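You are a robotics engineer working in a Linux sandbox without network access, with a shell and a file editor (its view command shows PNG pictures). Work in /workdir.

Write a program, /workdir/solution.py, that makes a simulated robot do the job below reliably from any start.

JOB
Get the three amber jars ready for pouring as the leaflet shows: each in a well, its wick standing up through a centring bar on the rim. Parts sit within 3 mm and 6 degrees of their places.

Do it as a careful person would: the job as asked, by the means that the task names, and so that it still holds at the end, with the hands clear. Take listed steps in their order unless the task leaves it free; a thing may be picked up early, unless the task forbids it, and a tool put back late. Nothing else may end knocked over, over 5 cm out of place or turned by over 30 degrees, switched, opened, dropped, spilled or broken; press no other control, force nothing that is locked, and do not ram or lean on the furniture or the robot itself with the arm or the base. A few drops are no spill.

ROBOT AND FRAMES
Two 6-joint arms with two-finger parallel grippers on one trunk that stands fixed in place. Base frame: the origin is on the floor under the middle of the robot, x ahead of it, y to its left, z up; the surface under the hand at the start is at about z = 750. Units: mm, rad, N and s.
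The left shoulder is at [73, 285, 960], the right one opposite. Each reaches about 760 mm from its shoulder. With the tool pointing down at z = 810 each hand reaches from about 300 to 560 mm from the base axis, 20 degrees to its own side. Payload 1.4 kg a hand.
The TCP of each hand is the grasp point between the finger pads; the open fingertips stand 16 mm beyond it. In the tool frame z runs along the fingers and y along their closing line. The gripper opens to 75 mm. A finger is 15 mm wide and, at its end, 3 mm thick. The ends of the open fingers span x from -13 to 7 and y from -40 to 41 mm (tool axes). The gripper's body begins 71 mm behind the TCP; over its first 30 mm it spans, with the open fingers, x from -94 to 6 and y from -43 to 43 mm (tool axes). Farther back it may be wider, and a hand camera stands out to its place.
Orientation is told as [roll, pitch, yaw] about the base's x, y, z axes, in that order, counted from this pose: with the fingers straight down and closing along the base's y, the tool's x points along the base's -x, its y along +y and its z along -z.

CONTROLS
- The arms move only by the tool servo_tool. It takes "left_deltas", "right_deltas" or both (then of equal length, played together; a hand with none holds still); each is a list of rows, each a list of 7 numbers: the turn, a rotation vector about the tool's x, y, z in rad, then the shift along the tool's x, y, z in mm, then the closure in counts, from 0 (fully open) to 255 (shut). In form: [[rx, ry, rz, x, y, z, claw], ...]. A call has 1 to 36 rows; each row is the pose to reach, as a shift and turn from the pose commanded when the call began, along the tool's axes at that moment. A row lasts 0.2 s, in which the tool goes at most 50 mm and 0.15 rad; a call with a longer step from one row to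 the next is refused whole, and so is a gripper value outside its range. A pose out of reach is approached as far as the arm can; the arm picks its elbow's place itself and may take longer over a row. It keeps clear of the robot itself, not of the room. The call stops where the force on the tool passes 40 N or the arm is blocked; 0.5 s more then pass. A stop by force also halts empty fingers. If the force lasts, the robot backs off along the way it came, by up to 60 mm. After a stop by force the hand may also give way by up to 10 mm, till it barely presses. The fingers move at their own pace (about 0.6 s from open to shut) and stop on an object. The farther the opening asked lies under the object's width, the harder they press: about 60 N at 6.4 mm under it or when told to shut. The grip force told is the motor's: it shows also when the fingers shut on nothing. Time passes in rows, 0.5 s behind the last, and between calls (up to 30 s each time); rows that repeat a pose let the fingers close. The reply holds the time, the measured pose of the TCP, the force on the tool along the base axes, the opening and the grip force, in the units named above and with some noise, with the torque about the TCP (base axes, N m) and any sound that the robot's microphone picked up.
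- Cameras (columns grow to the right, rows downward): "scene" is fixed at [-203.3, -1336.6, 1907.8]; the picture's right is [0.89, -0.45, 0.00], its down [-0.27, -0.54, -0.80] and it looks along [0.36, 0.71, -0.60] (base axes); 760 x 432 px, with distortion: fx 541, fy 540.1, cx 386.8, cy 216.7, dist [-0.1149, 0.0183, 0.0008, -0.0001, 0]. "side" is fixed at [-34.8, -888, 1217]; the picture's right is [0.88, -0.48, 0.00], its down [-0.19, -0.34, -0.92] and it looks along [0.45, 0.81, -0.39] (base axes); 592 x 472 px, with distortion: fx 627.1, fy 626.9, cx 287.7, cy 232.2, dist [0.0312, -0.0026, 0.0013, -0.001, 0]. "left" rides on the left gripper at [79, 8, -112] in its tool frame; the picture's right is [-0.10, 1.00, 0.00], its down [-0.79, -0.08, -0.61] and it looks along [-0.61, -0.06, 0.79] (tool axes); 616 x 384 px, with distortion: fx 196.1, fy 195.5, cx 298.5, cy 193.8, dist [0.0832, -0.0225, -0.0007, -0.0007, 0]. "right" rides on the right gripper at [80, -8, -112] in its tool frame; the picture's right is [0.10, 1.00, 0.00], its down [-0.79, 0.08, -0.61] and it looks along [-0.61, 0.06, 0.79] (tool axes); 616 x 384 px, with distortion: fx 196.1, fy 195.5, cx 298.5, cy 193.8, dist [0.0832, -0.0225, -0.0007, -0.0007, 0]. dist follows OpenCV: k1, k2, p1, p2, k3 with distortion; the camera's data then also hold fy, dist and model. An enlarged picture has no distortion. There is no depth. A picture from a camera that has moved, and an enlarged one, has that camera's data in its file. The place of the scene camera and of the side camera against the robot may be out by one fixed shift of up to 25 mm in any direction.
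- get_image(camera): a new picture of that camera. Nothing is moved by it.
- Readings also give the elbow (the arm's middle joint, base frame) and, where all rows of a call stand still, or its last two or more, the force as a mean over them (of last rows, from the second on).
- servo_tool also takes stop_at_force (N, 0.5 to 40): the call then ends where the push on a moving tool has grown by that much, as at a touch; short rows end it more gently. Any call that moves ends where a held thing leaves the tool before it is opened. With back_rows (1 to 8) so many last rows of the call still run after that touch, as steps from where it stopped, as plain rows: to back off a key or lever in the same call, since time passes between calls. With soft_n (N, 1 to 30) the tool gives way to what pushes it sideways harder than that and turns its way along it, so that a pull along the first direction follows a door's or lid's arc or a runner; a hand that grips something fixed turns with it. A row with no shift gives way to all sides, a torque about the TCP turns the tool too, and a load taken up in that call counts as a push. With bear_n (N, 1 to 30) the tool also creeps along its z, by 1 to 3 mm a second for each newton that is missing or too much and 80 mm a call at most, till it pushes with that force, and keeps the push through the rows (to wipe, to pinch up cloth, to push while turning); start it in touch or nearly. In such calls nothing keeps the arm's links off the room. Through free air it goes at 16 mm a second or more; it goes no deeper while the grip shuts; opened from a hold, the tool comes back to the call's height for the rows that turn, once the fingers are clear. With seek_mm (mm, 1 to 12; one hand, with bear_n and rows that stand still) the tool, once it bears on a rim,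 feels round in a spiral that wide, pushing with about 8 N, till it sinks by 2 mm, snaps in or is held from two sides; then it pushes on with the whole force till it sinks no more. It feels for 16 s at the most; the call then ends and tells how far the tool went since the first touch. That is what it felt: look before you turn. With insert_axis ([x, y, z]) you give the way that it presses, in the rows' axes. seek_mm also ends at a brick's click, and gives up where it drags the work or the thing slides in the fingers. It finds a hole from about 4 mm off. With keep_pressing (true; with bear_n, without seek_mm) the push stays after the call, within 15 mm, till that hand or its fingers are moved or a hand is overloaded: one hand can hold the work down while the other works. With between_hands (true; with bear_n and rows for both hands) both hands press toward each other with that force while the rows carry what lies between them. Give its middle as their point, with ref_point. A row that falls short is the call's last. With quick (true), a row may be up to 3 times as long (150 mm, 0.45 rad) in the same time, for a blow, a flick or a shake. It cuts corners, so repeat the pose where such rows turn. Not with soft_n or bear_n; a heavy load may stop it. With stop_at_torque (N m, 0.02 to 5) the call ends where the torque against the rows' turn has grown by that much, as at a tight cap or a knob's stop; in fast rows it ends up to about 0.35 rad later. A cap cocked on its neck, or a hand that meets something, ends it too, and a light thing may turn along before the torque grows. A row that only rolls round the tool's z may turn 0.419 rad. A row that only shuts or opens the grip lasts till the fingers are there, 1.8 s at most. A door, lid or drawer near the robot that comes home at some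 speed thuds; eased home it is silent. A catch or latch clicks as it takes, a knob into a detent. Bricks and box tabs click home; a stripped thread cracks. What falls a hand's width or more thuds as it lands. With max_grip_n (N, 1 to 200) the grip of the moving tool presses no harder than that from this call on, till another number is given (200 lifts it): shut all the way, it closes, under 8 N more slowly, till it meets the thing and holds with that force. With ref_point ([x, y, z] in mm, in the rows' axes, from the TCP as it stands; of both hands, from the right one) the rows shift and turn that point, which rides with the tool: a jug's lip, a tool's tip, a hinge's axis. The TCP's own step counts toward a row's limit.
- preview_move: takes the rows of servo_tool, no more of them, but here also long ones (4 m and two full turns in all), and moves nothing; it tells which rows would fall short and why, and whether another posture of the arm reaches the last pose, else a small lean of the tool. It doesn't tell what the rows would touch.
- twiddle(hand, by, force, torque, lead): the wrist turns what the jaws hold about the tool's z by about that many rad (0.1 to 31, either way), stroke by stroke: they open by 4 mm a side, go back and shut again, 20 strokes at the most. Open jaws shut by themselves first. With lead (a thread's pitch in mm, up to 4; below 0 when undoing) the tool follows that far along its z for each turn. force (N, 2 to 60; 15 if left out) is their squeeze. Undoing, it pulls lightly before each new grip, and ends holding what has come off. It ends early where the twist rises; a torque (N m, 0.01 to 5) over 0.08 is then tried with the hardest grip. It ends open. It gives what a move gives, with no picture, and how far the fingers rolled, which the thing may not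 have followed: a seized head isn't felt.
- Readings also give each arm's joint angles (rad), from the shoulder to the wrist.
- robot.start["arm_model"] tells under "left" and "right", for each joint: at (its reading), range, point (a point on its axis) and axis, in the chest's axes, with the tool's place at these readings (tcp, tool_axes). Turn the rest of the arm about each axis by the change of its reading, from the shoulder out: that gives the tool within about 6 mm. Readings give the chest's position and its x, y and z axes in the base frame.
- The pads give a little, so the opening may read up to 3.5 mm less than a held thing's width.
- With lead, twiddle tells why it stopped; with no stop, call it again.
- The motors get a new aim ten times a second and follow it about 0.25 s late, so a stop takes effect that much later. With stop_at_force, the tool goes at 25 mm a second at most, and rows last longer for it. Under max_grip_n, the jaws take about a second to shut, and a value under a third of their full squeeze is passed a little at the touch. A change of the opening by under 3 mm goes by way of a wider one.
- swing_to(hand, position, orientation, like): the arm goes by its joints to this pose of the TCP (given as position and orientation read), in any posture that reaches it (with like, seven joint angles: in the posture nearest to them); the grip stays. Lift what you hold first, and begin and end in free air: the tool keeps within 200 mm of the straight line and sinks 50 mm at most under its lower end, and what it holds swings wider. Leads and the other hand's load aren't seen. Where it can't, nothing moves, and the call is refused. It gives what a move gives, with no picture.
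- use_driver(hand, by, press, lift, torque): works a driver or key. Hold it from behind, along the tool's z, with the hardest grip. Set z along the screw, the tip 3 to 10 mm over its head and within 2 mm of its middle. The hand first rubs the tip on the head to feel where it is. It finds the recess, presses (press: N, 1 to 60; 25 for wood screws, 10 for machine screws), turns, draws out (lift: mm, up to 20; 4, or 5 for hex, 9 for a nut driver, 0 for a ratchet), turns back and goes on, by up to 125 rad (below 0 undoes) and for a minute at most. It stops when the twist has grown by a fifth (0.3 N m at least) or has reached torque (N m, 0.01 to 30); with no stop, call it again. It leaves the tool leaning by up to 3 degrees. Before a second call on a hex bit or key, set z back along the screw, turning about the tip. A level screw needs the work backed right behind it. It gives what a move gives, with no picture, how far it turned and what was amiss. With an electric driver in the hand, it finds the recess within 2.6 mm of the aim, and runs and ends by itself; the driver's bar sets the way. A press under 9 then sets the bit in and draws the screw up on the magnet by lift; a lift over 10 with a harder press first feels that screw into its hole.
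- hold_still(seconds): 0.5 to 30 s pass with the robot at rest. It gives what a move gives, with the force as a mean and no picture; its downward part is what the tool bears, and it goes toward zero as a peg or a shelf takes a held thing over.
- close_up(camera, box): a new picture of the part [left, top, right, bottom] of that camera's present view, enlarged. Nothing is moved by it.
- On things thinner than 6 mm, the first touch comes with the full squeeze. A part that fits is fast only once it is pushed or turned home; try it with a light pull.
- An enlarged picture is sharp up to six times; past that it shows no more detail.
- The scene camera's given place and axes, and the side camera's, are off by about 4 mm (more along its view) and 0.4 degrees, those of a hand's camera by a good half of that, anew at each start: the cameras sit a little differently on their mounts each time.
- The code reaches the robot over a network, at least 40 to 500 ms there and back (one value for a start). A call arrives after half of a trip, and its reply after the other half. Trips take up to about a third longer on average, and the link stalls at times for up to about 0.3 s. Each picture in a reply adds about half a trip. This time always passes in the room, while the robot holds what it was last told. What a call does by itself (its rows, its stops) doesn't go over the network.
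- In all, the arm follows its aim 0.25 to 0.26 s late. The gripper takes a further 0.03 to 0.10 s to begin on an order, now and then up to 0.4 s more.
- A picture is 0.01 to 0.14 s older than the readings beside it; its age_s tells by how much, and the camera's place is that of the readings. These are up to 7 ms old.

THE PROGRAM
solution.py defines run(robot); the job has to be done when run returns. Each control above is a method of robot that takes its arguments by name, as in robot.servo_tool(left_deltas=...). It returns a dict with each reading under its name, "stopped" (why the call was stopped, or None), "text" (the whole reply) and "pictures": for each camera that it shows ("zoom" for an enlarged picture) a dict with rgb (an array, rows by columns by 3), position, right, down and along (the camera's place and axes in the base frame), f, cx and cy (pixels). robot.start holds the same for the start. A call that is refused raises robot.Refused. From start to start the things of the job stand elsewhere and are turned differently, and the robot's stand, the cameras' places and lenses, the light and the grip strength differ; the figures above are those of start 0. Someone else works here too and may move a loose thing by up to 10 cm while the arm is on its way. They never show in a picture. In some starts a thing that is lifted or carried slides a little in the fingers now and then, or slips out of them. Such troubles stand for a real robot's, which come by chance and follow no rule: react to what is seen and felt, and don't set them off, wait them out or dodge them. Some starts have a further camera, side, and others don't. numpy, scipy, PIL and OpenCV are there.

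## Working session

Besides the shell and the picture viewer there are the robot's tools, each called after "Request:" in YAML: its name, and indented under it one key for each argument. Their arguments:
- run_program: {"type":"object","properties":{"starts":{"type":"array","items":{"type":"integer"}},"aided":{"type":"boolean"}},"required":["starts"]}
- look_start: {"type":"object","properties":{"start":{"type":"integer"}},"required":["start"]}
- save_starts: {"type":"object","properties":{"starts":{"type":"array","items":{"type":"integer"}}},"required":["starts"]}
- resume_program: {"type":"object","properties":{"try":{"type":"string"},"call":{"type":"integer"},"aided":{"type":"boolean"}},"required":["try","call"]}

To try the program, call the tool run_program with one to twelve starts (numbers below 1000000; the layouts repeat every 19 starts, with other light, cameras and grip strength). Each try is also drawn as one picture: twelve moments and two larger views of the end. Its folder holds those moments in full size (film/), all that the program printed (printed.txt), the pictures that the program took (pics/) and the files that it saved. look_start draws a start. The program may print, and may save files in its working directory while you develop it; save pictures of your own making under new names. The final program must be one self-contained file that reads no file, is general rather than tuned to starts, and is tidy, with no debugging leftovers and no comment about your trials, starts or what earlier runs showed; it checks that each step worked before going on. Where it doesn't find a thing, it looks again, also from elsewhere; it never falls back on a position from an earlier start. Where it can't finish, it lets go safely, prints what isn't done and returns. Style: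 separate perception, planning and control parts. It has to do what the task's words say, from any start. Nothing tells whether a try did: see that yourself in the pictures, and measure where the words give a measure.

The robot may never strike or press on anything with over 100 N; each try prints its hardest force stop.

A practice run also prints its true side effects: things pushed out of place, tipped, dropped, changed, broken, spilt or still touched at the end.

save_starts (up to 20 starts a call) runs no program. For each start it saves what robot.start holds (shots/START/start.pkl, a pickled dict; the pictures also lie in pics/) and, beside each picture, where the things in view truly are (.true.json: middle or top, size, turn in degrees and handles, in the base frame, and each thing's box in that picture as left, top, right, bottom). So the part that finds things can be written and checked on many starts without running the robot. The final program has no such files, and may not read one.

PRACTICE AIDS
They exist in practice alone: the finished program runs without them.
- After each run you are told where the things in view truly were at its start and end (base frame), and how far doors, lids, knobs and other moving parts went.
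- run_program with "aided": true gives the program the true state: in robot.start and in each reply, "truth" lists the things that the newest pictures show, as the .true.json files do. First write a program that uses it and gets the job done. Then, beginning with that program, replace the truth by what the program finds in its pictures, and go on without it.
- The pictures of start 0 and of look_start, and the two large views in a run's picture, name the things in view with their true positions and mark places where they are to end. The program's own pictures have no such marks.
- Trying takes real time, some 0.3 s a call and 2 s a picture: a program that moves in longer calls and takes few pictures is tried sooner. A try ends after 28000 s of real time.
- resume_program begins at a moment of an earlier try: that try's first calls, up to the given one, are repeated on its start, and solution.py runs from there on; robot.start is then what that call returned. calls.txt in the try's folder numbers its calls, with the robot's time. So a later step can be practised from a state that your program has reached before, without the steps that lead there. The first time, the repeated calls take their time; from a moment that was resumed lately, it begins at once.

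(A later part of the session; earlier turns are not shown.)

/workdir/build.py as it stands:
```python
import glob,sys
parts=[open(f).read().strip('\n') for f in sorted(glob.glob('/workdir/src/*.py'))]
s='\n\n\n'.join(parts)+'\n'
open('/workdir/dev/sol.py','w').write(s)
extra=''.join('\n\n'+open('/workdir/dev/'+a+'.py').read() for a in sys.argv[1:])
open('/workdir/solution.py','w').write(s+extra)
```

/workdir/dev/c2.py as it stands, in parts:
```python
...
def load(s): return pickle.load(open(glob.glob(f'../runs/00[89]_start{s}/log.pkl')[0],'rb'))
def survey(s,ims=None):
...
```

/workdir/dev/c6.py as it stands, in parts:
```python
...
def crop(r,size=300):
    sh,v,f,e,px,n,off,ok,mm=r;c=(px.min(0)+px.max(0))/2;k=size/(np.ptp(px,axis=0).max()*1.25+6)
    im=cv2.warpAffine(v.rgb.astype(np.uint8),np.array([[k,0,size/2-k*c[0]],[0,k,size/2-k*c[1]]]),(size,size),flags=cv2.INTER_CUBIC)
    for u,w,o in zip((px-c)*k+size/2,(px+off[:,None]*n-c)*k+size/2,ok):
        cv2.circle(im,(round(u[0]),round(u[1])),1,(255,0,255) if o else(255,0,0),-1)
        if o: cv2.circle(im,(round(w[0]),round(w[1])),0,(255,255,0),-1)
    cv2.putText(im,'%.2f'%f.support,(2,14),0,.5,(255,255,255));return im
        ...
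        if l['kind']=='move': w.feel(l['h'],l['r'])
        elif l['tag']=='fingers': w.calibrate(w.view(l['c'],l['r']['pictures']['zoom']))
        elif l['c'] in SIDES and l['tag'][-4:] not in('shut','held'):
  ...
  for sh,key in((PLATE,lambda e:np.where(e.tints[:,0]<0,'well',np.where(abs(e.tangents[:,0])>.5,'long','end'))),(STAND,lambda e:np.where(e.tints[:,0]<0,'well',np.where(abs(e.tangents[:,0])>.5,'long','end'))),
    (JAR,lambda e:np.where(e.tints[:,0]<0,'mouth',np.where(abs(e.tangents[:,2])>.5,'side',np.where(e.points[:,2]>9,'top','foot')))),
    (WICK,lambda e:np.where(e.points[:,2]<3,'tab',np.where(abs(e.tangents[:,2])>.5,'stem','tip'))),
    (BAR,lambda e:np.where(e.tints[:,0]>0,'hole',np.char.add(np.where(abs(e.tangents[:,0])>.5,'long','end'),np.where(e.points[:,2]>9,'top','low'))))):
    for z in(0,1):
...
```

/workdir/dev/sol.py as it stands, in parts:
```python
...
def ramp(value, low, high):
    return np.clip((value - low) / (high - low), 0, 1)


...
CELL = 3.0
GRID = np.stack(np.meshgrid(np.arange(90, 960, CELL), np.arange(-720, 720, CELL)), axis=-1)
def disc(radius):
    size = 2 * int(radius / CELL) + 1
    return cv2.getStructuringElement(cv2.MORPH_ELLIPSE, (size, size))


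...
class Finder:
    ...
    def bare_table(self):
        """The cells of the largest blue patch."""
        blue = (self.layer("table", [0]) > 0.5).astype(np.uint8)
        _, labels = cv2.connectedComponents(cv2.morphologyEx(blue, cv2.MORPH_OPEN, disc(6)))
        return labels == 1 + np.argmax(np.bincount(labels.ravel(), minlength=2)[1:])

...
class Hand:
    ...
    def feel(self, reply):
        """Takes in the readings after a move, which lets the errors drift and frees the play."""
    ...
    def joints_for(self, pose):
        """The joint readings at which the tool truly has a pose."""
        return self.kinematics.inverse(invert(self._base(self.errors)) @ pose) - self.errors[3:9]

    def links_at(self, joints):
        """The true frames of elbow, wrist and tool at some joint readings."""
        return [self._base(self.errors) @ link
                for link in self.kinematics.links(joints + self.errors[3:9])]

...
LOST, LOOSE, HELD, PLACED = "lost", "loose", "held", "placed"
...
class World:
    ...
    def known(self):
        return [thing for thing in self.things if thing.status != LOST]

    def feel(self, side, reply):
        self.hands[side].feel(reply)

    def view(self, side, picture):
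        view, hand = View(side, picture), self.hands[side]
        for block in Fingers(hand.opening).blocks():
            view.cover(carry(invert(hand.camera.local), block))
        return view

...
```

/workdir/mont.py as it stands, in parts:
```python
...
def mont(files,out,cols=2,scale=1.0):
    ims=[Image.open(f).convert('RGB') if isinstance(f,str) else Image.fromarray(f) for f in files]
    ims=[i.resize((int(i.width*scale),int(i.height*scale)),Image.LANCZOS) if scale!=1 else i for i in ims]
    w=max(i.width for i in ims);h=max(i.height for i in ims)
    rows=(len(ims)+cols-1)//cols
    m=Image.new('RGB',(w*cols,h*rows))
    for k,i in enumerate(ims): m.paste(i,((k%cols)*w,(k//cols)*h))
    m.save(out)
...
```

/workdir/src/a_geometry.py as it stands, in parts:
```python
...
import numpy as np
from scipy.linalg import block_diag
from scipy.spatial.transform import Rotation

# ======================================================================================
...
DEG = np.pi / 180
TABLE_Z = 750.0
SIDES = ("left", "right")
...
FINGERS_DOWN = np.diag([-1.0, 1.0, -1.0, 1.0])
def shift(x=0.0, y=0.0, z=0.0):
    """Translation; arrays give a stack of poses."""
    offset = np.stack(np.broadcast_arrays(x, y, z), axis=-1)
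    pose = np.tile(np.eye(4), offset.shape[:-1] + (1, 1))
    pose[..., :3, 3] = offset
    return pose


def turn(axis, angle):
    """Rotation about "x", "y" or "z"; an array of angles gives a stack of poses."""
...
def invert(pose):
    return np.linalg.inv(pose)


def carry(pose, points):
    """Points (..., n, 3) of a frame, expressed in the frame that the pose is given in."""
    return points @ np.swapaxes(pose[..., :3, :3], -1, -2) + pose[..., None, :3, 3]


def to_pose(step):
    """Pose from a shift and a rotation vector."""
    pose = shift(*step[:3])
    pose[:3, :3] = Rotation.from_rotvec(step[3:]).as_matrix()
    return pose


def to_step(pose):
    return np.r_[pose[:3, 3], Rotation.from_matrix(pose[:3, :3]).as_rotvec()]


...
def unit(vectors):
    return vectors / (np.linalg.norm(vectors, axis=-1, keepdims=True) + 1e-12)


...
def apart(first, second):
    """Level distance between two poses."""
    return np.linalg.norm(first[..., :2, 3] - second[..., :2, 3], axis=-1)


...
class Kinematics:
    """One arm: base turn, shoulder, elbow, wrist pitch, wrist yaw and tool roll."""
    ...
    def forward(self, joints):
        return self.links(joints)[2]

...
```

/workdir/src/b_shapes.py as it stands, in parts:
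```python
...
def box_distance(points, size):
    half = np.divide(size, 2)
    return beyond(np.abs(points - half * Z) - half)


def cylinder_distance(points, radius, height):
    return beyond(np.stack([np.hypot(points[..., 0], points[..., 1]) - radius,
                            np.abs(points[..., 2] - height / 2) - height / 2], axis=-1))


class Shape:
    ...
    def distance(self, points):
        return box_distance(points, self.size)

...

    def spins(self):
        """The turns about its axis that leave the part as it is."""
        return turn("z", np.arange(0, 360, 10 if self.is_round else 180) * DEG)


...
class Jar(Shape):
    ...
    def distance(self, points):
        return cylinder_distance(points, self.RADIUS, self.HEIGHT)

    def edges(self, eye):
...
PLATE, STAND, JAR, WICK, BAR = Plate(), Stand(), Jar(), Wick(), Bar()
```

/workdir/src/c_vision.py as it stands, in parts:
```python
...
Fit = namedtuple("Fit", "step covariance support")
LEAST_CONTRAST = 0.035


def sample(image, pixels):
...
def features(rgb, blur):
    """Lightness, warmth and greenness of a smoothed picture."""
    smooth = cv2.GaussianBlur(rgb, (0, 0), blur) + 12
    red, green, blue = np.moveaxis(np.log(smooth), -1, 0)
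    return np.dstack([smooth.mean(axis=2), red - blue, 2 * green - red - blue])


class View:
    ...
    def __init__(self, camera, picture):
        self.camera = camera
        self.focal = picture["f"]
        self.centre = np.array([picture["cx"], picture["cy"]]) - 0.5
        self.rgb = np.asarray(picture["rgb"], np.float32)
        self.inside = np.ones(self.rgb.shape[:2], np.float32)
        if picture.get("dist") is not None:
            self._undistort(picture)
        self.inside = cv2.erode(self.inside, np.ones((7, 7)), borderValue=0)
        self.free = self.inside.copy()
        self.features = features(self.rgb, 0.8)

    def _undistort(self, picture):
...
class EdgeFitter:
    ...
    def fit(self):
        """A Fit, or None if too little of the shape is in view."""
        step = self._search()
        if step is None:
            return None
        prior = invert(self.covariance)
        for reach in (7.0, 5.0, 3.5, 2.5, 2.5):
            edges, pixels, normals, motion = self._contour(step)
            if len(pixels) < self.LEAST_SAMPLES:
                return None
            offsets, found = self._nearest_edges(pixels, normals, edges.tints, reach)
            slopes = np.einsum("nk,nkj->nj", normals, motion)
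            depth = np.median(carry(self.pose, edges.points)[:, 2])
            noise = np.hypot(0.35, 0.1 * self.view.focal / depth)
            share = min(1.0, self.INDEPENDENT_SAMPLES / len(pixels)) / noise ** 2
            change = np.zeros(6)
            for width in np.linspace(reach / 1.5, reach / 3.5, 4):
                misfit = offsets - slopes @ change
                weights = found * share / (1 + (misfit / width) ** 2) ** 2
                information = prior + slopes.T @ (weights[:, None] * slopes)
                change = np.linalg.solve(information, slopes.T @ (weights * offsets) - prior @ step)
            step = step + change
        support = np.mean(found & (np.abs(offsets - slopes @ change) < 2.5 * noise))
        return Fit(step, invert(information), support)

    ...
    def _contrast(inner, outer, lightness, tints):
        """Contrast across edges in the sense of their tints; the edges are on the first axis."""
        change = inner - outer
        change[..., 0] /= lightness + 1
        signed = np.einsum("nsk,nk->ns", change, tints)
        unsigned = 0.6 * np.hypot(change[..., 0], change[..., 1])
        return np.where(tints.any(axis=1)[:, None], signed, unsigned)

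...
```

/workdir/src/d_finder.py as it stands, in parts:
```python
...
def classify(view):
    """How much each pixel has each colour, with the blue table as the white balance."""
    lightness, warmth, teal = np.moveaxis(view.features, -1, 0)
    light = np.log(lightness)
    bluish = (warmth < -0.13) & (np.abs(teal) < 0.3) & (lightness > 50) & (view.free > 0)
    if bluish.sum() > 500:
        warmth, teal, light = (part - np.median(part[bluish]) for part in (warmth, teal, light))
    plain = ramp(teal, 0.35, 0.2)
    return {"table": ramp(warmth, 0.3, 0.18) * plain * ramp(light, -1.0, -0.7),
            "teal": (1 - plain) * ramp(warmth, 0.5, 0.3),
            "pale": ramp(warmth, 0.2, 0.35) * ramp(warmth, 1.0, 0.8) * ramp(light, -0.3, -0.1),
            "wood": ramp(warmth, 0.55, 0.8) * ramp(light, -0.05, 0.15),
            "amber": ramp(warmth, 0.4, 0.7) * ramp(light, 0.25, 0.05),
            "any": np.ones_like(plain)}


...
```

```bash
cd /workdir && python - <<'E'
p='src/c_vision.py';s=open(p).read()
s=s.replace('''LEAST_CONTRAST = 0.035
''','''LEAST_CONTRAST = 0.035
TABLE_COLOUR = np.float32([85, 110, 140])
''')
s=s.replace('''    """Lightness, warmth and greenness of a smoothed picture."""''','''    """Lightness, warmth and greenness; warmth is capped, so a jar's outline outdoes its core."""''')
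s=s.replace("np.dstack([smooth.mean(axis=2), red - blue,","np.dstack([smooth.mean(axis=2), np.minimum(red - blue, 0.4),")
s=s.replace('''        self.features = features(self.rgb, 0.8)
''','''        self._balance()
        self.features = features(self.rgb, 0.8)

    def _balance(self):
        """Evens out exposure and colour cast, taking the blue table as the standard."""
        lightness, warmth, greenness = np.moveaxis(features(self.rgb, 2.0), -1, 0)
        table = (warmth < -0.13) & (np.abs(greenness) < 0.25) & (lightness > 55)
        if table.sum() > 500:
            self.rgb = self.rgb * (TABLE_COLOUR / np.maximum(np.median(self.rgb[table], axis=0), 1))
''')
open(p,'w').write(s)
p='src/d_finder.py';s=open(p).read()
a=s.index('    """How much each pixel');b=s.index('            "any"')
s=s[:a]+'''    """How much each pixel has each colour."""
    lightness, warmth, greenness = np.moveaxis(view.features, -1, 0)
    plain = ramp(greenness, 0.33, 0.18)
    return {"table": ramp(warmth, -0.16, -0.27) * plain * ramp(lightness, 48, 62),
            "teal": (1 - plain) * ramp(warmth, 0.05, -0.15),
            "pale": ramp(warmth, -0.26, -0.12) * ramp(warmth, 0.4, 0.28) * ramp(lightness, 92, 112),
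            "wood": ramp(warmth, 0.08, 0.3) * ramp(lightness, 115, 140),
            "amber": ramp(warmth, -0.08, 0.2) * ramp(lightness, 158, 130),
'''+s[b:]
open(p,'w').write(s)
p='dev/c6.py';s=open(p).read()
s=s.replace("np.where(e.tints[:,0]<0,'mouth'","np.where(e.tints[:,2]>0,'mouth'").replace("np.where(e.tints[:,0]>0,'hole'","np.where(e.tints[:,0]<0,'hole'")
open(p,'w').write(s)
E
python build.py; cd dev; python c6.py & python c2.py | sed 's/np.float64//g' > /tmp/o; wait; cat /tmp/o
```

```text
cooling plate 0 56 end 0.21(0.37,99%) long 0.17(0.24,100%) well -0.19(0.35,96%)
cooling plate 1 17 end 0.07(0.07,100%) long 0.00(0.05,100%) well -0.13(0.17,99%)
wick stand 0 46 end 0.14(0.31,100%) long 0.56(0.45,100%) well -0.43(0.80,99%)
wick stand 1 12 end -0.06(0.10,100%) long 0.09(0.11,100%) well -0.06(0.20,100%)
jar 0 119 foot -1.01(1.27,100%) mouth -0.30(1.24,96%) side -0.42(0.67,100%) top -0.96(1.08,99%)
jar 1 20 foot -0.07(0.21,100%) mouth -0.02(0.11,91%) side 0.19(0.13,100%) top -0.12(0.22,100%)
wick 0 73 stem 0.33(0.70,99%) tip 0.24(0.58,95%)
wick 1 27 stem 0.05(0.08,99%) tip 0.01(0.04,100%)
centring bar 0 114 endlow -1.12(0.97,100%) endtop -0.11(0.51,100%) hole 0.03(0.70,91%) longlow 0.08(0.39,100%) longtop 0.12(0.42,100%)
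centring bar 1 26 endlow -0.11(0.15,100%) endtop -0.13(0.17,100%) hole -0.06(0.16,100%) longlow -0.16(0.56,100%) longtop -0.02(0.15,100%)
0 47778888  p[2,1] s[3,2] j[3,3] j[2,1] j[0,0] b[4,5] b[3,0] b[2,4] 11s
1 67888888  p[0,0] s[1,2] j[2,1] j[0,1] j[1,3] b[2,1] b[2,1] b[1,0] 9s
2 46778888  p[-2,-1] s[-1,-1] j[-1,-1] j[-1,-1] j[0,-1] b[0,1] b[-1,0] b[-1,-1] 12s
3 35888888  p[1,0] s[2,1] j[2,0] j[1,3] j[1,1] b[2,3] b[-2,-1] b[2,-1] 11s
4 66888888  p[-5,-1] s[-5,-1] j[-3,0] j[-4,-1] j[-5,-1] b[-4,1] b[-4,-3] b[-5,-3] 10s
5 56778888  p[0,-2] s[1,-1] j[0,0] j[4,0] j[0,-2] b[3,0] b[1,0] b[2,-3] 10s
6 57888888  p[0,2] s[1,3] j[3,1] j[1,1] j[0,2] b[2,3] b[1,1] b[0,3] 9s
7 47888888  p[-2,-1] s[-3,-1] j[0,-1] j[-3,-1] j[-3,-1] b[-2,0] b[-2,0] b[-3,0] 9s
8 67888888  p[1,1] s[1,2] j[1,2] j[0,0] j[1,-1] b[5,2] b[0,1] b[3,1] 9s
9 47888888  p[-1,-3] s[-5,-3] j[4,-2] j[5,-6] j[2,-7] b[-5,-2] b[-3,-1] b[-1,-2] 9s
10 47888888  p[-1,0] s[-1,1] j[-1,2] j[-2,1] j[-2,1] b[1,0] b[-1,-1] b[-1,-1] 9s
11 56888888  p[-17,-7] s[-22,-7] j[-12,-7] j[-10,-4] j[-13,-9] b[-20,-5] b[-18,-4] b[-15,-5] 9s
12 34667888  p[2,0] s[6,-1] j[6,1] j[2,-1] j[3,-1] b[5,1] b[9,0] b[8,-1] 10s
13 15777888  p[-3,-2] s[-4,-1] j[-2,-2] j[3,-4] j[-1,-2] b[-9,1] b[-1,-2] b[-1,-2] 11s
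14 23668888  p[-2,-3] s[-1,-2] j[1,0] j[-1,-2] j[-2,-3] b[-1,1] b[1,-2] b[1,-2] 11s
15 35557888  p[-1,0] s[-1,1] j[2,0] j[1,0] j[0,-1] b[-1,2] b[2,2] b[2,0] 14s
16 55778888  p[-4,-2] s[-6,0] j[4,3] j[3,0] j[0,-1] b[-11,1] b[-11,1] b[-8,2] 9s
17 35667888  p[-1,2] s[-1,3] j[0,1] j[0,3] j[0,2] b[-2,4] b[-2,4] b[0,3] 11s
18 58888888  p[4,1] s[6,2] j[2,1] j[7,4] j[1,0] b[7,-1] b[7,0] b[7,2] 7s
cooling plate true [ 69.   94.7  97.8 100. ] false [(1.0)]
jar true [13.3 41.3 53.8 73.2] false [(0.09), (0.12), (0.15), (0.15), (0.18), (0.2), (0.21), (0.21), (0.21), (0.21), (0.21), (0.26), (0.27), (0.31), (0.32), (0.32), (0.33), (0.33), (0.35), (0.36), (0.55), (0.72)]
wick stand true [75.6 87.8 94.7 97.7] false [(0.34)]
centring bar true [30.8 75.  85.  96. ] false [(0.94)]
```

```bash
cd /workdir/dev && cat > c7.py <<'E'
from c6 import *
for s in (11,5,2): survey(s)
R=[r for r in rec if r[0] is JAR];print(len(R))
mont([crop(R[i*len(R)//18],250) for i in range(18)],'../pics/a.png',6,1)
E
python c7.py
```

```text
57
```

View /workdir/pics/a.png

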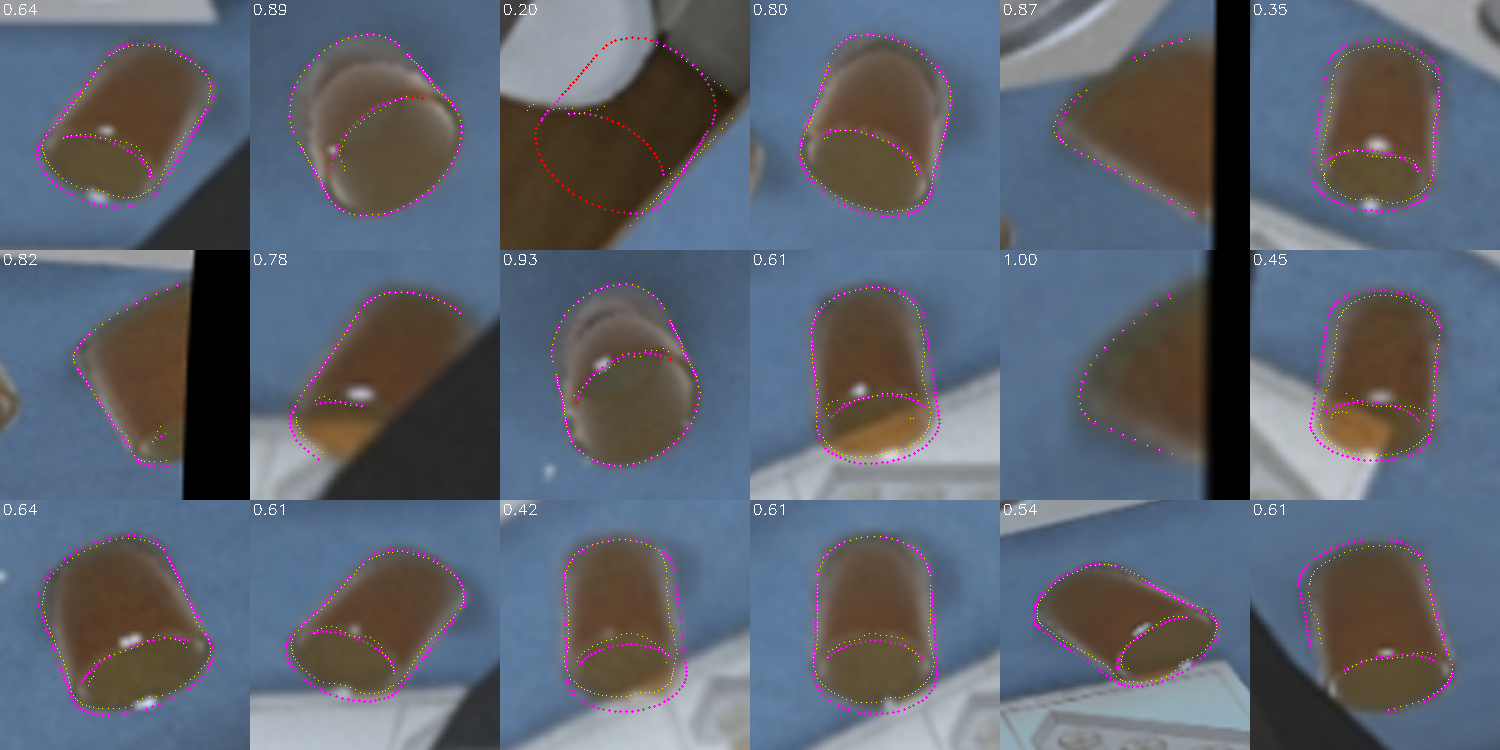

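```bash
cd /workdir && python - <<'E'
p='src/c_vision.py';s=open(p).read()
s=s.replace('''    """Lightness, warmth and greenness; warmth is capped, so a jar's outline outdoes its core."""''','''    """Lightness, warmth and greenness of a smoothed picture."""''')
s=s.replace("np.minimum(red - blue, 0.4),","red - blue,")
a=s.index('        """Contrast across edges');b=s.index('        return np.where(tints.any')
s=s[:a]+'''        """Contrast across edges (on the first axis) in the sense of their tints.

        Warmth is capped, so that a jar's faint outline counts for more than its glowing core.
        """
        change = inner - outer
        change[..., 0] /= lightness + 1
        unsigned = 0.6 * np.hypot(change[..., 0], change[..., 1])
        change[..., 1] = np.tanh(3 * inner[..., 1] + 0.5) / 3 - np.tanh(3 * outer[..., 1] + 0.5) / 3
        signed = np.einsum("nsk,nk->ns", change, tints)
'''+s[b:]
s=s.replace("np.hypot(0.35, 0.1 *","np.hypot(0.45, 0.1 *")
open(p,'w').write(s)
p='src/d_finder.py';s=open(p).read()
s=s.replace("ramp(warmth, 0.4, 0.28)","ramp(warmth, 0.5, 0.3)")
open(p,'w').write(s)
E
python build.py; cd dev; python c6.py & python c2.py | sed 's/np.float64//g' > /tmp/o; wait; cat /tmp/o
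```

```text
cooling plate 0 56 end 0.23(0.36,99%) long 0.16(0.23,100%) well -0.20(0.35,96%)
cooling plate 1 17 end 0.09(0.09,100%) long -0.01(0.06,100%) well -0.12(0.18,99%)
wick stand 0 46 end 0.17(0.34,100%) long 0.66(0.56,100%) well -0.26(0.82,99%)
wick stand 1 12 end -0.06(0.09,100%) long 0.11(0.13,100%) well -0.05(0.25,94%)
jar 0 132 foot -1.00(0.82,100%) mouth -0.19(1.26,96%) side 0.00(0.31,99%) top -0.40(0.61,99%)
jar 1 20 foot -0.11(0.21,100%) mouth 0.01(0.08,91%) side 0.14(0.10,100%) top -0.04(0.10,100%)
wick 0 84 stem 0.34(0.72,99%) tip 0.39(0.73,93%)
wick 1 27 stem 0.05(0.09,99%) tip 0.05(0.11,99%)
centring bar 0 114 endlow -1.22(1.01,100%) endtop -0.09(0.55,100%) hole 0.05(0.68,91%) longlow 0.10(0.43,100%) longtop 0.10(0.44,100%)
centring bar 1 26 endlow -0.12(0.17,100%) endtop -0.09(0.14,100%) hole -0.06(0.15,100%) longlow -0.18(0.56,100%) longtop -0.02(0.15,100%)
0 47778888  p[1,1] s[2,1] j[1,1] j[1,1] j[0,-1] b[3,4] b[2,0] b[1,3] 11s
1 67888888  p[1,1] s[2,3] j[2,2] j[1,1] j[2,2] b[3,1] b[3,1] b[2,1] 9s
2 46778888  p[2,1] s[3,1] j[1,1] j[1,1] j[3,2] b[3,3] b[3,1] b[3,1] 12s
3 36888888  p[-5,0] s[-5,1] j[-4,-1] j[-2,0] j[-2,0] b[-5,2] b[-7,1] b[-4,0] 10s
4 66888888  p[-2,-1] s[-2,0] j[-2,0] j[-1,-1] j[-2,-1] b[-1,1] b[-2,-2] b[-2,-2] 10s
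5 56778888  p[0,-1] s[1,-1] j[0,0] j[1,0] j[1,-1] b[2,0] b[0,0] b[1,-2] 10s
6 57888888  p[1,2] s[2,3] j[2,1] j[1,1] j[1,2] b[3,3] b[2,1] b[1,3] 9s
7 47888888  p[-1,0] s[-1,1] j[0,0] j[-1,0] j[-1,0] b[-1,1] b[-1,2] b[-2,2] 10s
8 67888888  p[1,0] s[1,0] j[2,0] j[2,-1] j[2,-1] b[5,0] b[0,0] b[2,0] 9s
9 47888888  p[-1,-2] s[-2,-3] j[2,-2] j[1,-3] j[0,-3] b[-2,-3] b[-1,-1] b[-1,-2] 11s
10 47888888  p[-2,1] s[-1,2] j[-3,3] j[-3,2] j[-2,1] b[1,1] b[-1,0] b[-2,0] 10s
11 56888888  p[-11,-6] s[-15,-5] j[-8,-6] j[-7,-4] j[-9,-7] b[-13,-5] b[-11,-4] b[-10,-5] 10s
12 34667888  p[1,2] s[5,1] j[2,3] j[1,1] j[2,1] b[4,3] b[7,1] b[6,1] 11s
13 25777888  p[-2,-2] s[-3,-1] j[0,-1] j[0,-2] j[0,-2] b[-8,1] b[0,-3] b[0,-3] 14s
14 34778888  p[2,1] s[5,2] j[2,3] j[5,3] j[1,-1] b[7,5] b[8,2] b[8,1] 13s
15 45557888  p[0,0] s[0,1] j[1,0] j[0,-1] j[2,1] b[0,1] b[3,1] b[3,0] 15s
16 55668888  p[-4,0] s[-4,2] j[2,4] j[1,2] j[0,1] b[-9,3] b[-9,2] b[-6,3] 11s
17 45667888  p[-1,1] s[-1,2] j[0,1] j[0,1] j[0,1] b[-3,3] b[-2,2] b[-1,2] 12s
18 48888888  p[2,1] s[4,1] j[3,2] j[2,1] j[2,0] b[5,0] b[5,1] b[4,1] 9s
wick stand true [86.2 94.8 97.2 99.2] false [(0.34)]
cooling plate true [ 91.2  95.8  98.2 100. ] false [(1.0)]
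centring bar true [ 44.6  80.   92.  100. ] false []
jar true [63.4 84.6 91.5 96.9] false [(0.23), (0.24), (0.25), (0.28), (0.29), (0.29), (0.3), (0.31), (0.34), (0.34), (0.34), (0.36), (0.37), (0.95), (0.97)]
```

```bash
cd /workdir
cat > src/g_planner.py <<'E'
# ======================================================================================
# Planning: hands, grasps and routes
# ======================================================================================

Grip = namedtuple("Grip", "height width opening force")
Pick = namedtuple("Pick", "cost side grasp opening")

GRIPS = {JAR: Grip(46.0, 52.0, 75.0, 35.0),
         WICK: Grip(70.0, 2.5, 30.0, 60.0),
         BAR: Grip(18.0, 22.0, 44.0, 200.0)}
PAD = shift(-3.0, 0.0, 3.0)
WIDEST_OPENING = 75.0
IMPOSSIBLE = 1000.0


class Room:
    """Measures how near an arm, taken as a set of balls (x, y, z, radius), comes to anything."""

    FINGER = np.array([[4, 1.5, 15, 1.5], [-2, 1.5, 15, 1.5], [3, 2.5, 3, 3], [-11, 2.5, 3, 3],
                       [2, 4, -11, 4], [-12, 4, -11, 4], [-24, 4, -11, 4], [-1, 8, -28, 7],
                       [-18, 8, -28, 8], [-36, 8, -28, 8], [-5, 12, -48, 12], [-32, 12, -48, 12],
                       [-58, 12, -48, 12], [-84, 12, -62, 12]])
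    BODY = np.array([[x, y, -82, 20] for x in (-10, -44, -78) for y in (-35, 0, 35)]
                    + [[-44, 0, -115, 32], [-44, 0, -155, 34], [40, 0, -130, 10],
                       [88, -6, -123, 17], [88, 6, -123, 17]])
    WRIST = np.array([[0, 0, 0, 45], [-68, 0, 74, 40]])
    FOREARM = np.array([[0, 0, z, 45] for z in (0, 85, 170)])
    TRUNK = (270.0, 800.0, 900.0)
    OWN_SPACE = (400.0, 480.0)
    BACKDROP_LEAN = 18 * DEG

    def __init__(self, world, side):
        self.world, self.hand = world, world.hands[side]
        self.things = [thing for thing in world.known() if thing.status != HELD]
        other = next(hand for hand in world.hands.values() if hand is not self.hand)
        centres, radii = self.balls(other, other.joints, other.opening)
        self.other_arm = centres[radii > 15], radii[radii > 15] + 25
        self.past_table = self._past_table()

    def _past_table(self):
        """How far each cell lies beyond the open table, where the leaflet and the walls are."""
        floor = np.dstack([GRID, np.full(GRID.shape[:2], TABLE_Z)])
        free = (self.world.bare_table | (self.world.distance(floor, self.things) < 25)
                | np.all(np.abs(GRID) < self.OWN_SPACE, axis=-1))
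        free = cv2.morphologyEx(free.astype(np.uint8), cv2.MORPH_CLOSE, disc(45))
        return CELL * (cv2.distanceTransform(1 - free, cv2.DIST_L2, 5)
                       - cv2.distanceTransform(free, cv2.DIST_L2, 5))

    def balls(self, hand, joints, opening):
        finger = self.FINGER + [0, opening / 2, 0, 0]
        groups = self.FOREARM, self.WRIST, np.vstack([finger, finger * [1, -1, 1, 1], self.BODY])
        centres = [carry(link, group[:, :3]) for link, group in zip(hand.links_at(joints), groups)]
        return np.concatenate(centres, axis=-2), np.concatenate([group[:, 3] for group in groups])

    def gaps(self, points):
        """Distance from the parts, the table and the robot's own body."""
        centres, radii = self.other_arm
        arm = np.min(np.linalg.norm(points[..., None, :] - centres, axis=-1) - radii, axis=-1)
        return np.min([self.world.distance(points, self.things), points[..., 2] - TABLE_Z + 3,
                       box_distance(points, self.TRUNK), arm], axis=0)

    def backdrop_gaps(self, points):
        """Distance from whatever may rise, leaning back, where no open table was seen."""
        cells = np.clip((points[..., :2] - GRID[0, 0]) / CELL, 0, np.array(GRID.shape[1::-1]) - 1)
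        past = self.past_table[cells[..., 1].astype(int), cells[..., 0].astype(int)]
        return (points[..., 2] - TABLE_Z) * np.tan(self.BACKDROP_LEAN) - past

    def strain(self, tools, opening, rise):
        """The cost of coming straight down to each of some tool poses."""
        joints = np.array([self.hand.joints_for(shift(z=z) @ tools) for z in (0, rise / 3, rise)])
        margin = self.hand.kinematics.margin(joints).min(axis=0)
        reached = margin > 0.03
        cost = np.full(margin.shape, IMPOSSIBLE)
        joints = joints[:, reached]
        centres, radii = self.balls(self.hand, joints, opening)
        wanted = np.minimum(2 + 0.6 * radii, 15)
        crowding = np.max(wanted / np.maximum(self.gaps(centres) - radii, 0.1), axis=0)
        backdrop = np.min(self.backdrop_gaps(centres) - radii, axis=(0, 2))
        cost[reached] = (np.linalg.norm(crowding, 4, axis=1) + 6 * ramp(backdrop, 30, -40) ** 2
                         + IMPOSSIBLE * (crowding.max(axis=1) > 2) + 0.06 / margin[reached]
                         + (joints[0, :, 4] - np.pi / 2) ** 2 + 0.4 * joints[0, :, 5] ** 2)
        return cost

    def route(self, target, load):
        """Joint waypoints to a target that pass over everything, but no higher than needed."""
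        ends = np.array([self.hand.joints, target])
        tools = self.hand.links_at(ends)[2]
        routes = []
        for level in TABLE_Z + np.arange(40, 300, 15):
            raised = self.hand.joints_for(shift(z=np.maximum(level - tools[:, 2, 3], 0)) @ tools)
            raised = np.clip(raised, Kinematics.LOWEST, Kinematics.HIGHEST)
            path = np.linspace(*raised, 40)
            centres, radii = self.balls(self.hand, path, self.hand.opening)
            gaps = np.minimum(self.gaps(centres), self.backdrop_gaps(centres) + 20) - radii
            if load:
                outline = carry(self.hand.links_at(path)[2] @ load.local, load.shape.underside())
                gaps = np.c_[gaps, self.gaps(outline)]
            routes.append((level + np.sum(np.maximum(24 - gaps.min(axis=1), 0) ** 2), *raised))
        return [*min(routes, key=lambda route: route[0])[1:], target]


class Planner:
    """Chooses what goes where, by which hand and with which grasp."""

    LEANS = np.arange(-65, 66, 5) * DEG
    LEAN_COSTS = 2 * (LEANS - 17 * DEG) ** 2
    SKEWS = np.array([0, 15, -15, 30, -30, 45, -45]) * DEG
    PICK_RISE, PLACE_RISE = 50.0, 80.0
    DETOUR = 10.0

    def __init__(self, world):
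        self.world = world
        self.rooms = {side: Room(world, side) for side in SIDES}

    def grasps(self, shape):
        """Tool poses in a shape's frame, one for each lean."""
        return shift(z=GRIPS[shape].height) @ turn("y", -self.LEANS) @ FINGERS_DOWN @ invert(PAD)

    def picks(self, shape, pose):
        """The best way to take a part, for each hand and lean. A bar taken askew swings square."""
        picks = []
        for side, room in self.rooms.items():
            best = [Pick(IMPOSSIBLE, side, None, 0.0)] * len(self.LEANS)
            for skew in self.SKEWS[:1] if shape.is_round else self.SKEWS:
                opening = GRIPS[shape].opening + 25 * abs(skew)
                grasps = shape.spins()[:, None] @ turn("z", skew) @ self.grasps(shape)
                costs = room.strain(pose @ grasps, opening, self.PICK_RISE) + 2.5 * abs(skew)
                for lean, spin in enumerate(costs.argmin(axis=0)):
                    cost = costs[spin, lean] + self.LEAN_COSTS[lean]
                    if cost < best[lean].cost:
                        best[lean] = Pick(cost, side, grasps[spin, lean], opening)
            picks += best
        return picks

    def place_costs(self, shape, goal):
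        """The cost of setting a part down at a goal, for each hand and lean."""
        tools = goal @ shape.spins()[:, None] @ self.grasps(shape)
        return np.concatenate([room.strain(tools, GRIPS[shape].width + 4, self.PLACE_RISE).min(axis=0)
                               for room in self.rooms.values()])

    def assign(self, things, goals):
        """The next thing to move, the index of its goal and the Pick; None if none is in reach."""
        picks = [self.picks(thing.shape, thing.pose) for thing in things]
        places = [np.minimum(self.place_costs(things[0].shape, goal), self.DETOUR) for goal in goals]
        costs = np.array([[pick.cost for pick in row] for row in picks])[:, None] + places
        pairs = zip(*linear_sum_assignment(costs.min(axis=2)))
        thing, goal = min(pairs, key=lambda pair: costs[pair].min())
        pick = picks[thing][costs[thing, goal].argmin()]
        return (things[thing], goal, pick) if pick.cost < IMPOSSIBLE else None

    def place(self, thing, goal):
        """The best spin of a goal for a held thing, or None if the hand cannot get it there."""
        spins = thing.shape.spins()
        costs = self.rooms[thing.parent.side].strain(goal @ spins @ invert(thing.local),
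                                                     GRIPS[thing.shape].width + 4, self.PLACE_RISE)
        return spins[costs.argmin()] if costs.min() < IMPOSSIBLE else None

    def stopover(self, thing, goal):
        """A free spot for a held thing, from which some hand can take it on to its goal."""
        room = self.rooms[thing.parent.side]
        bare = cv2.erode(self.world.bare_table.astype(np.uint8), disc(50))[::13, ::13] > 0
        spots = shift(*GRID[::13, ::13][bare].T, TABLE_Z)
        spots = spots[self.world.distance(spots[:, :3, 3], room.things) > 55]
        spots = (spots[:, None] @ turn("z", np.arange(0, 360, 20) * DEG)).reshape(-1, 4, 4)
        costs = room.strain(spots @ invert(thing.local), WIDEST_OPENING, self.PLACE_RISE)
        costs += apart(spots, goal) / 200
        onward = self.place_costs(thing.shape, goal)
        for index in np.argsort(costs)[:45:3]:
            picks = self.picks(thing.shape, spots[index])
            if costs[index] + np.min([pick.cost for pick in picks] + onward) < 2 * self.DETOUR:
                return spots[index]
        return spots[costs.argmin()] if np.any(costs < IMPOSSIBLE) else None
E
cat > src/h_arm.py <<'E'
# ======================================================================================
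# Control: one arm with its gripper and camera
# ======================================================================================


class Trouble(Exception):
    """A step has not worked out."""


class Arm:
    """Drives a soft arm, whose joints stick until the command is a dead band away from them."""

    DEAD_BAND = np.array([4.7, 14.0, 9.0, 8.0, 7.3, 7.3]) * 1e-3
    DRAG = np.array([3.3, 12.0, 6.0, 4.0, 6.5, 4.5]) * 1e-3
    ROCKING = np.repeat(np.linspace(1.4, 0.4, 10) * (-1) ** np.arange(1, 11), 2)
    MOST_ROWS = 36

    def __init__(self, robot, world, side):
        self.robot, self.world, self.side = robot, world, side
        self.hand = world.hands[side]
        self.forward = self.hand.kinematics.forward
        self.command = self.hand.joints
        self.command_known = False
        self.trim = np.zeros(6)
        self.claw = 0.0

    def swing(self, joints):
        """Goes through free air to an absolute pose, which makes the command known."""
        tool = self.forward(joints)
        angles = Rotation.from_matrix((tool @ FINGERS_DOWN)[:3, :3]).as_euler("xyz")
        reply = self.robot.swing_to(hand=self.side, position=tool[:3, 3].tolist(),
                                    orientation=angles.tolist(),
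                                    like=np.insert(joints, 2, 0.0).tolist())
        self.command_known = True
        self._take_in(reply, joints)

    def travel(self, waypoints):
        corners = [self.hand.joints] + list(waypoints)
        path = [start + share * (end - start) for start, end in zip(corners, corners[1:])
                for share in self._shares(self.forward(np.linspace(start, end, 8)), 22.0)]
        self._play(self._led(path) + [path[-1]])

    def slide(self, tool, pace=6.0):
        """Moves the true tool in a straight line; pace is the most mm in a row."""
        path = self._line(tool, pace)
        self._play(self._led(path) + [path[-1]])

    def settle(self, tool):
        """Moves there and rocks the command ever less, which leaves the joints on their marks."""
        path = self._line(tool, 12.0)
        mark = path[-1]
        self._play(self._led(path) + [mark + k * self.DEAD_BAND for k in self.ROCKING] + [mark])
        self.trim = np.clip(self.trim + 0.3 * (mark - self.hand.joints), -0.006, 0.006)

    def open(self, opening):
        self.claw = float(np.clip(255 * (1 - opening / WIDEST_OPENING), 0, 255))
        self._play([self.command - self.trim] * 2)

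    def shut(self, force):
        self.claw = 255.0
        self._play([self.command - self.trim] * 4, max_grip_n=force)

    def look(self, box=None):
        if box is None:
            picture = self.robot.get_image(camera=self.side)["pictures"][self.side]
        else:
            picture = self.robot.close_up(camera=self.side, box=box)["pictures"]["zoom"]
        return self.world.view(self.side, picture)

    def look_at(self, points):
        """A close-up that takes in some points of the base frame."""
        lens = self.robot.start["pictures"][self.side]
        whole = np.array(np.shape(lens["rgb"])[1::-1])
        seen = carry(invert(self.hand.camera.pose), points)
        pixels = lens["f"] * seen[:, :2] / np.maximum(seen[:, 2:], 1) + [lens["cx"], lens["cy"]]
        low, high = np.clip([pixels.min(axis=0) - 8, pixels.max(axis=0) + 8], 0, whole)
        size = whole * np.clip(np.max((high - low) / whole), 0.36, 0.6)
        corner = np.clip((low + high - size) / 2, 0, whole - size)
        return self.look([int(value) for value in (*corner, *(corner + size))])

    @staticmethod
    def _shares(tools, pace):
        """Shares of a move, one for each row, that start and end it gently."""
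        steps = np.array([to_step(step) for step in invert(tools[:-1]) @ tools[1:]])
        longest = np.max(np.linalg.norm(steps.reshape(-1, 2, 3), axis=2) * [1, 270])
        share = np.linspace(0, 1, 2 + int(1.25 * longest * len(steps) / pace))[1:]
        return (share + 3 * share ** 2 - 2 * share ** 3) / 2

    def _line(self, tool, pace):
        start = self.hand.links_at(self.hand.joints)[2]
        step = to_step(invert(start) @ tool)
        return [self.hand.joints_for(start @ to_pose(share * step))
                for share in self._shares(np.array([start, tool]), pace)]

    def _led(self, path):
        """Commands that run ahead of a path by the drag of each joint that has to move."""
        commands, sense, turning_point = [], np.zeros(6), self.hand.joints
        for joints in path:
            moving = (np.abs(joints - turning_point) > 0.001) | (sense * (joints - turning_point) > 0)
            sense = np.where(moving, np.sign(joints - turning_point), sense)
            turning_point = np.where(moving, joints, turning_point)
            commands.append(joints + sense * self.DRAG)
        return commands + commands[-1:] * 2

    def _play(self, commands, **options):
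        for first in range(0, len(commands), self.MOST_ROWS):
            batch = np.array(commands[first:first + self.MOST_ROWS]) + self.trim
            steps = map(to_step, invert(self.forward(self.command)) @ self.forward(batch))
            rows = [[*step[3:].tolist(), *step[:3].tolist(), self.claw] for step in steps]
            self._take_in(self.robot.servo_tool(**{self.side + "_deltas": rows}, **options), batch[-1])

    def _take_in(self, reply, command):
        self.hand.feel(reply)
        self.command = command
        if reply["stopped"] or "short by" in reply["text"]:
            self.command, self.command_known = self.hand.joints + self.trim, False
            raise Trouble(f"the {self.side} arm stopped: {reply['stopped'] or 'out of reach'}")
E
python - <<'E'
p='src/a_geometry.py';s=open(p).read()
s=s.replace("from scipy.linalg import block_diag\n","from scipy.linalg import block_diag\nfrom scipy.optimize import linear_sum_assignment\n")
open(p,'w').write(s)
p='src/b_shapes.py';s=open(p).read()
s=s.replace('''    def spins(self):''','''    def underside(self):
        shares = np.linspace(-0.5, 0.5, 4)
        points = np.array([[x, y, 0] for x in shares for y in shares])
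        return (unit(points) / 2 if self.is_round else points) * self.size

    def spins(self):''')
s=s.replace('''        return cylinder_distance(points, self.RADIUS, self.HEIGHT)
''','''        return np.maximum(cylinder_distance(points, self.RADIUS, self.HEIGHT),
                          -cylinder_distance(points - self.FLOOR * Z, self.MOUTH, 2 * self.HEIGHT))
''')
open(p,'w').write(s)
E
```

```text
(no output)
```

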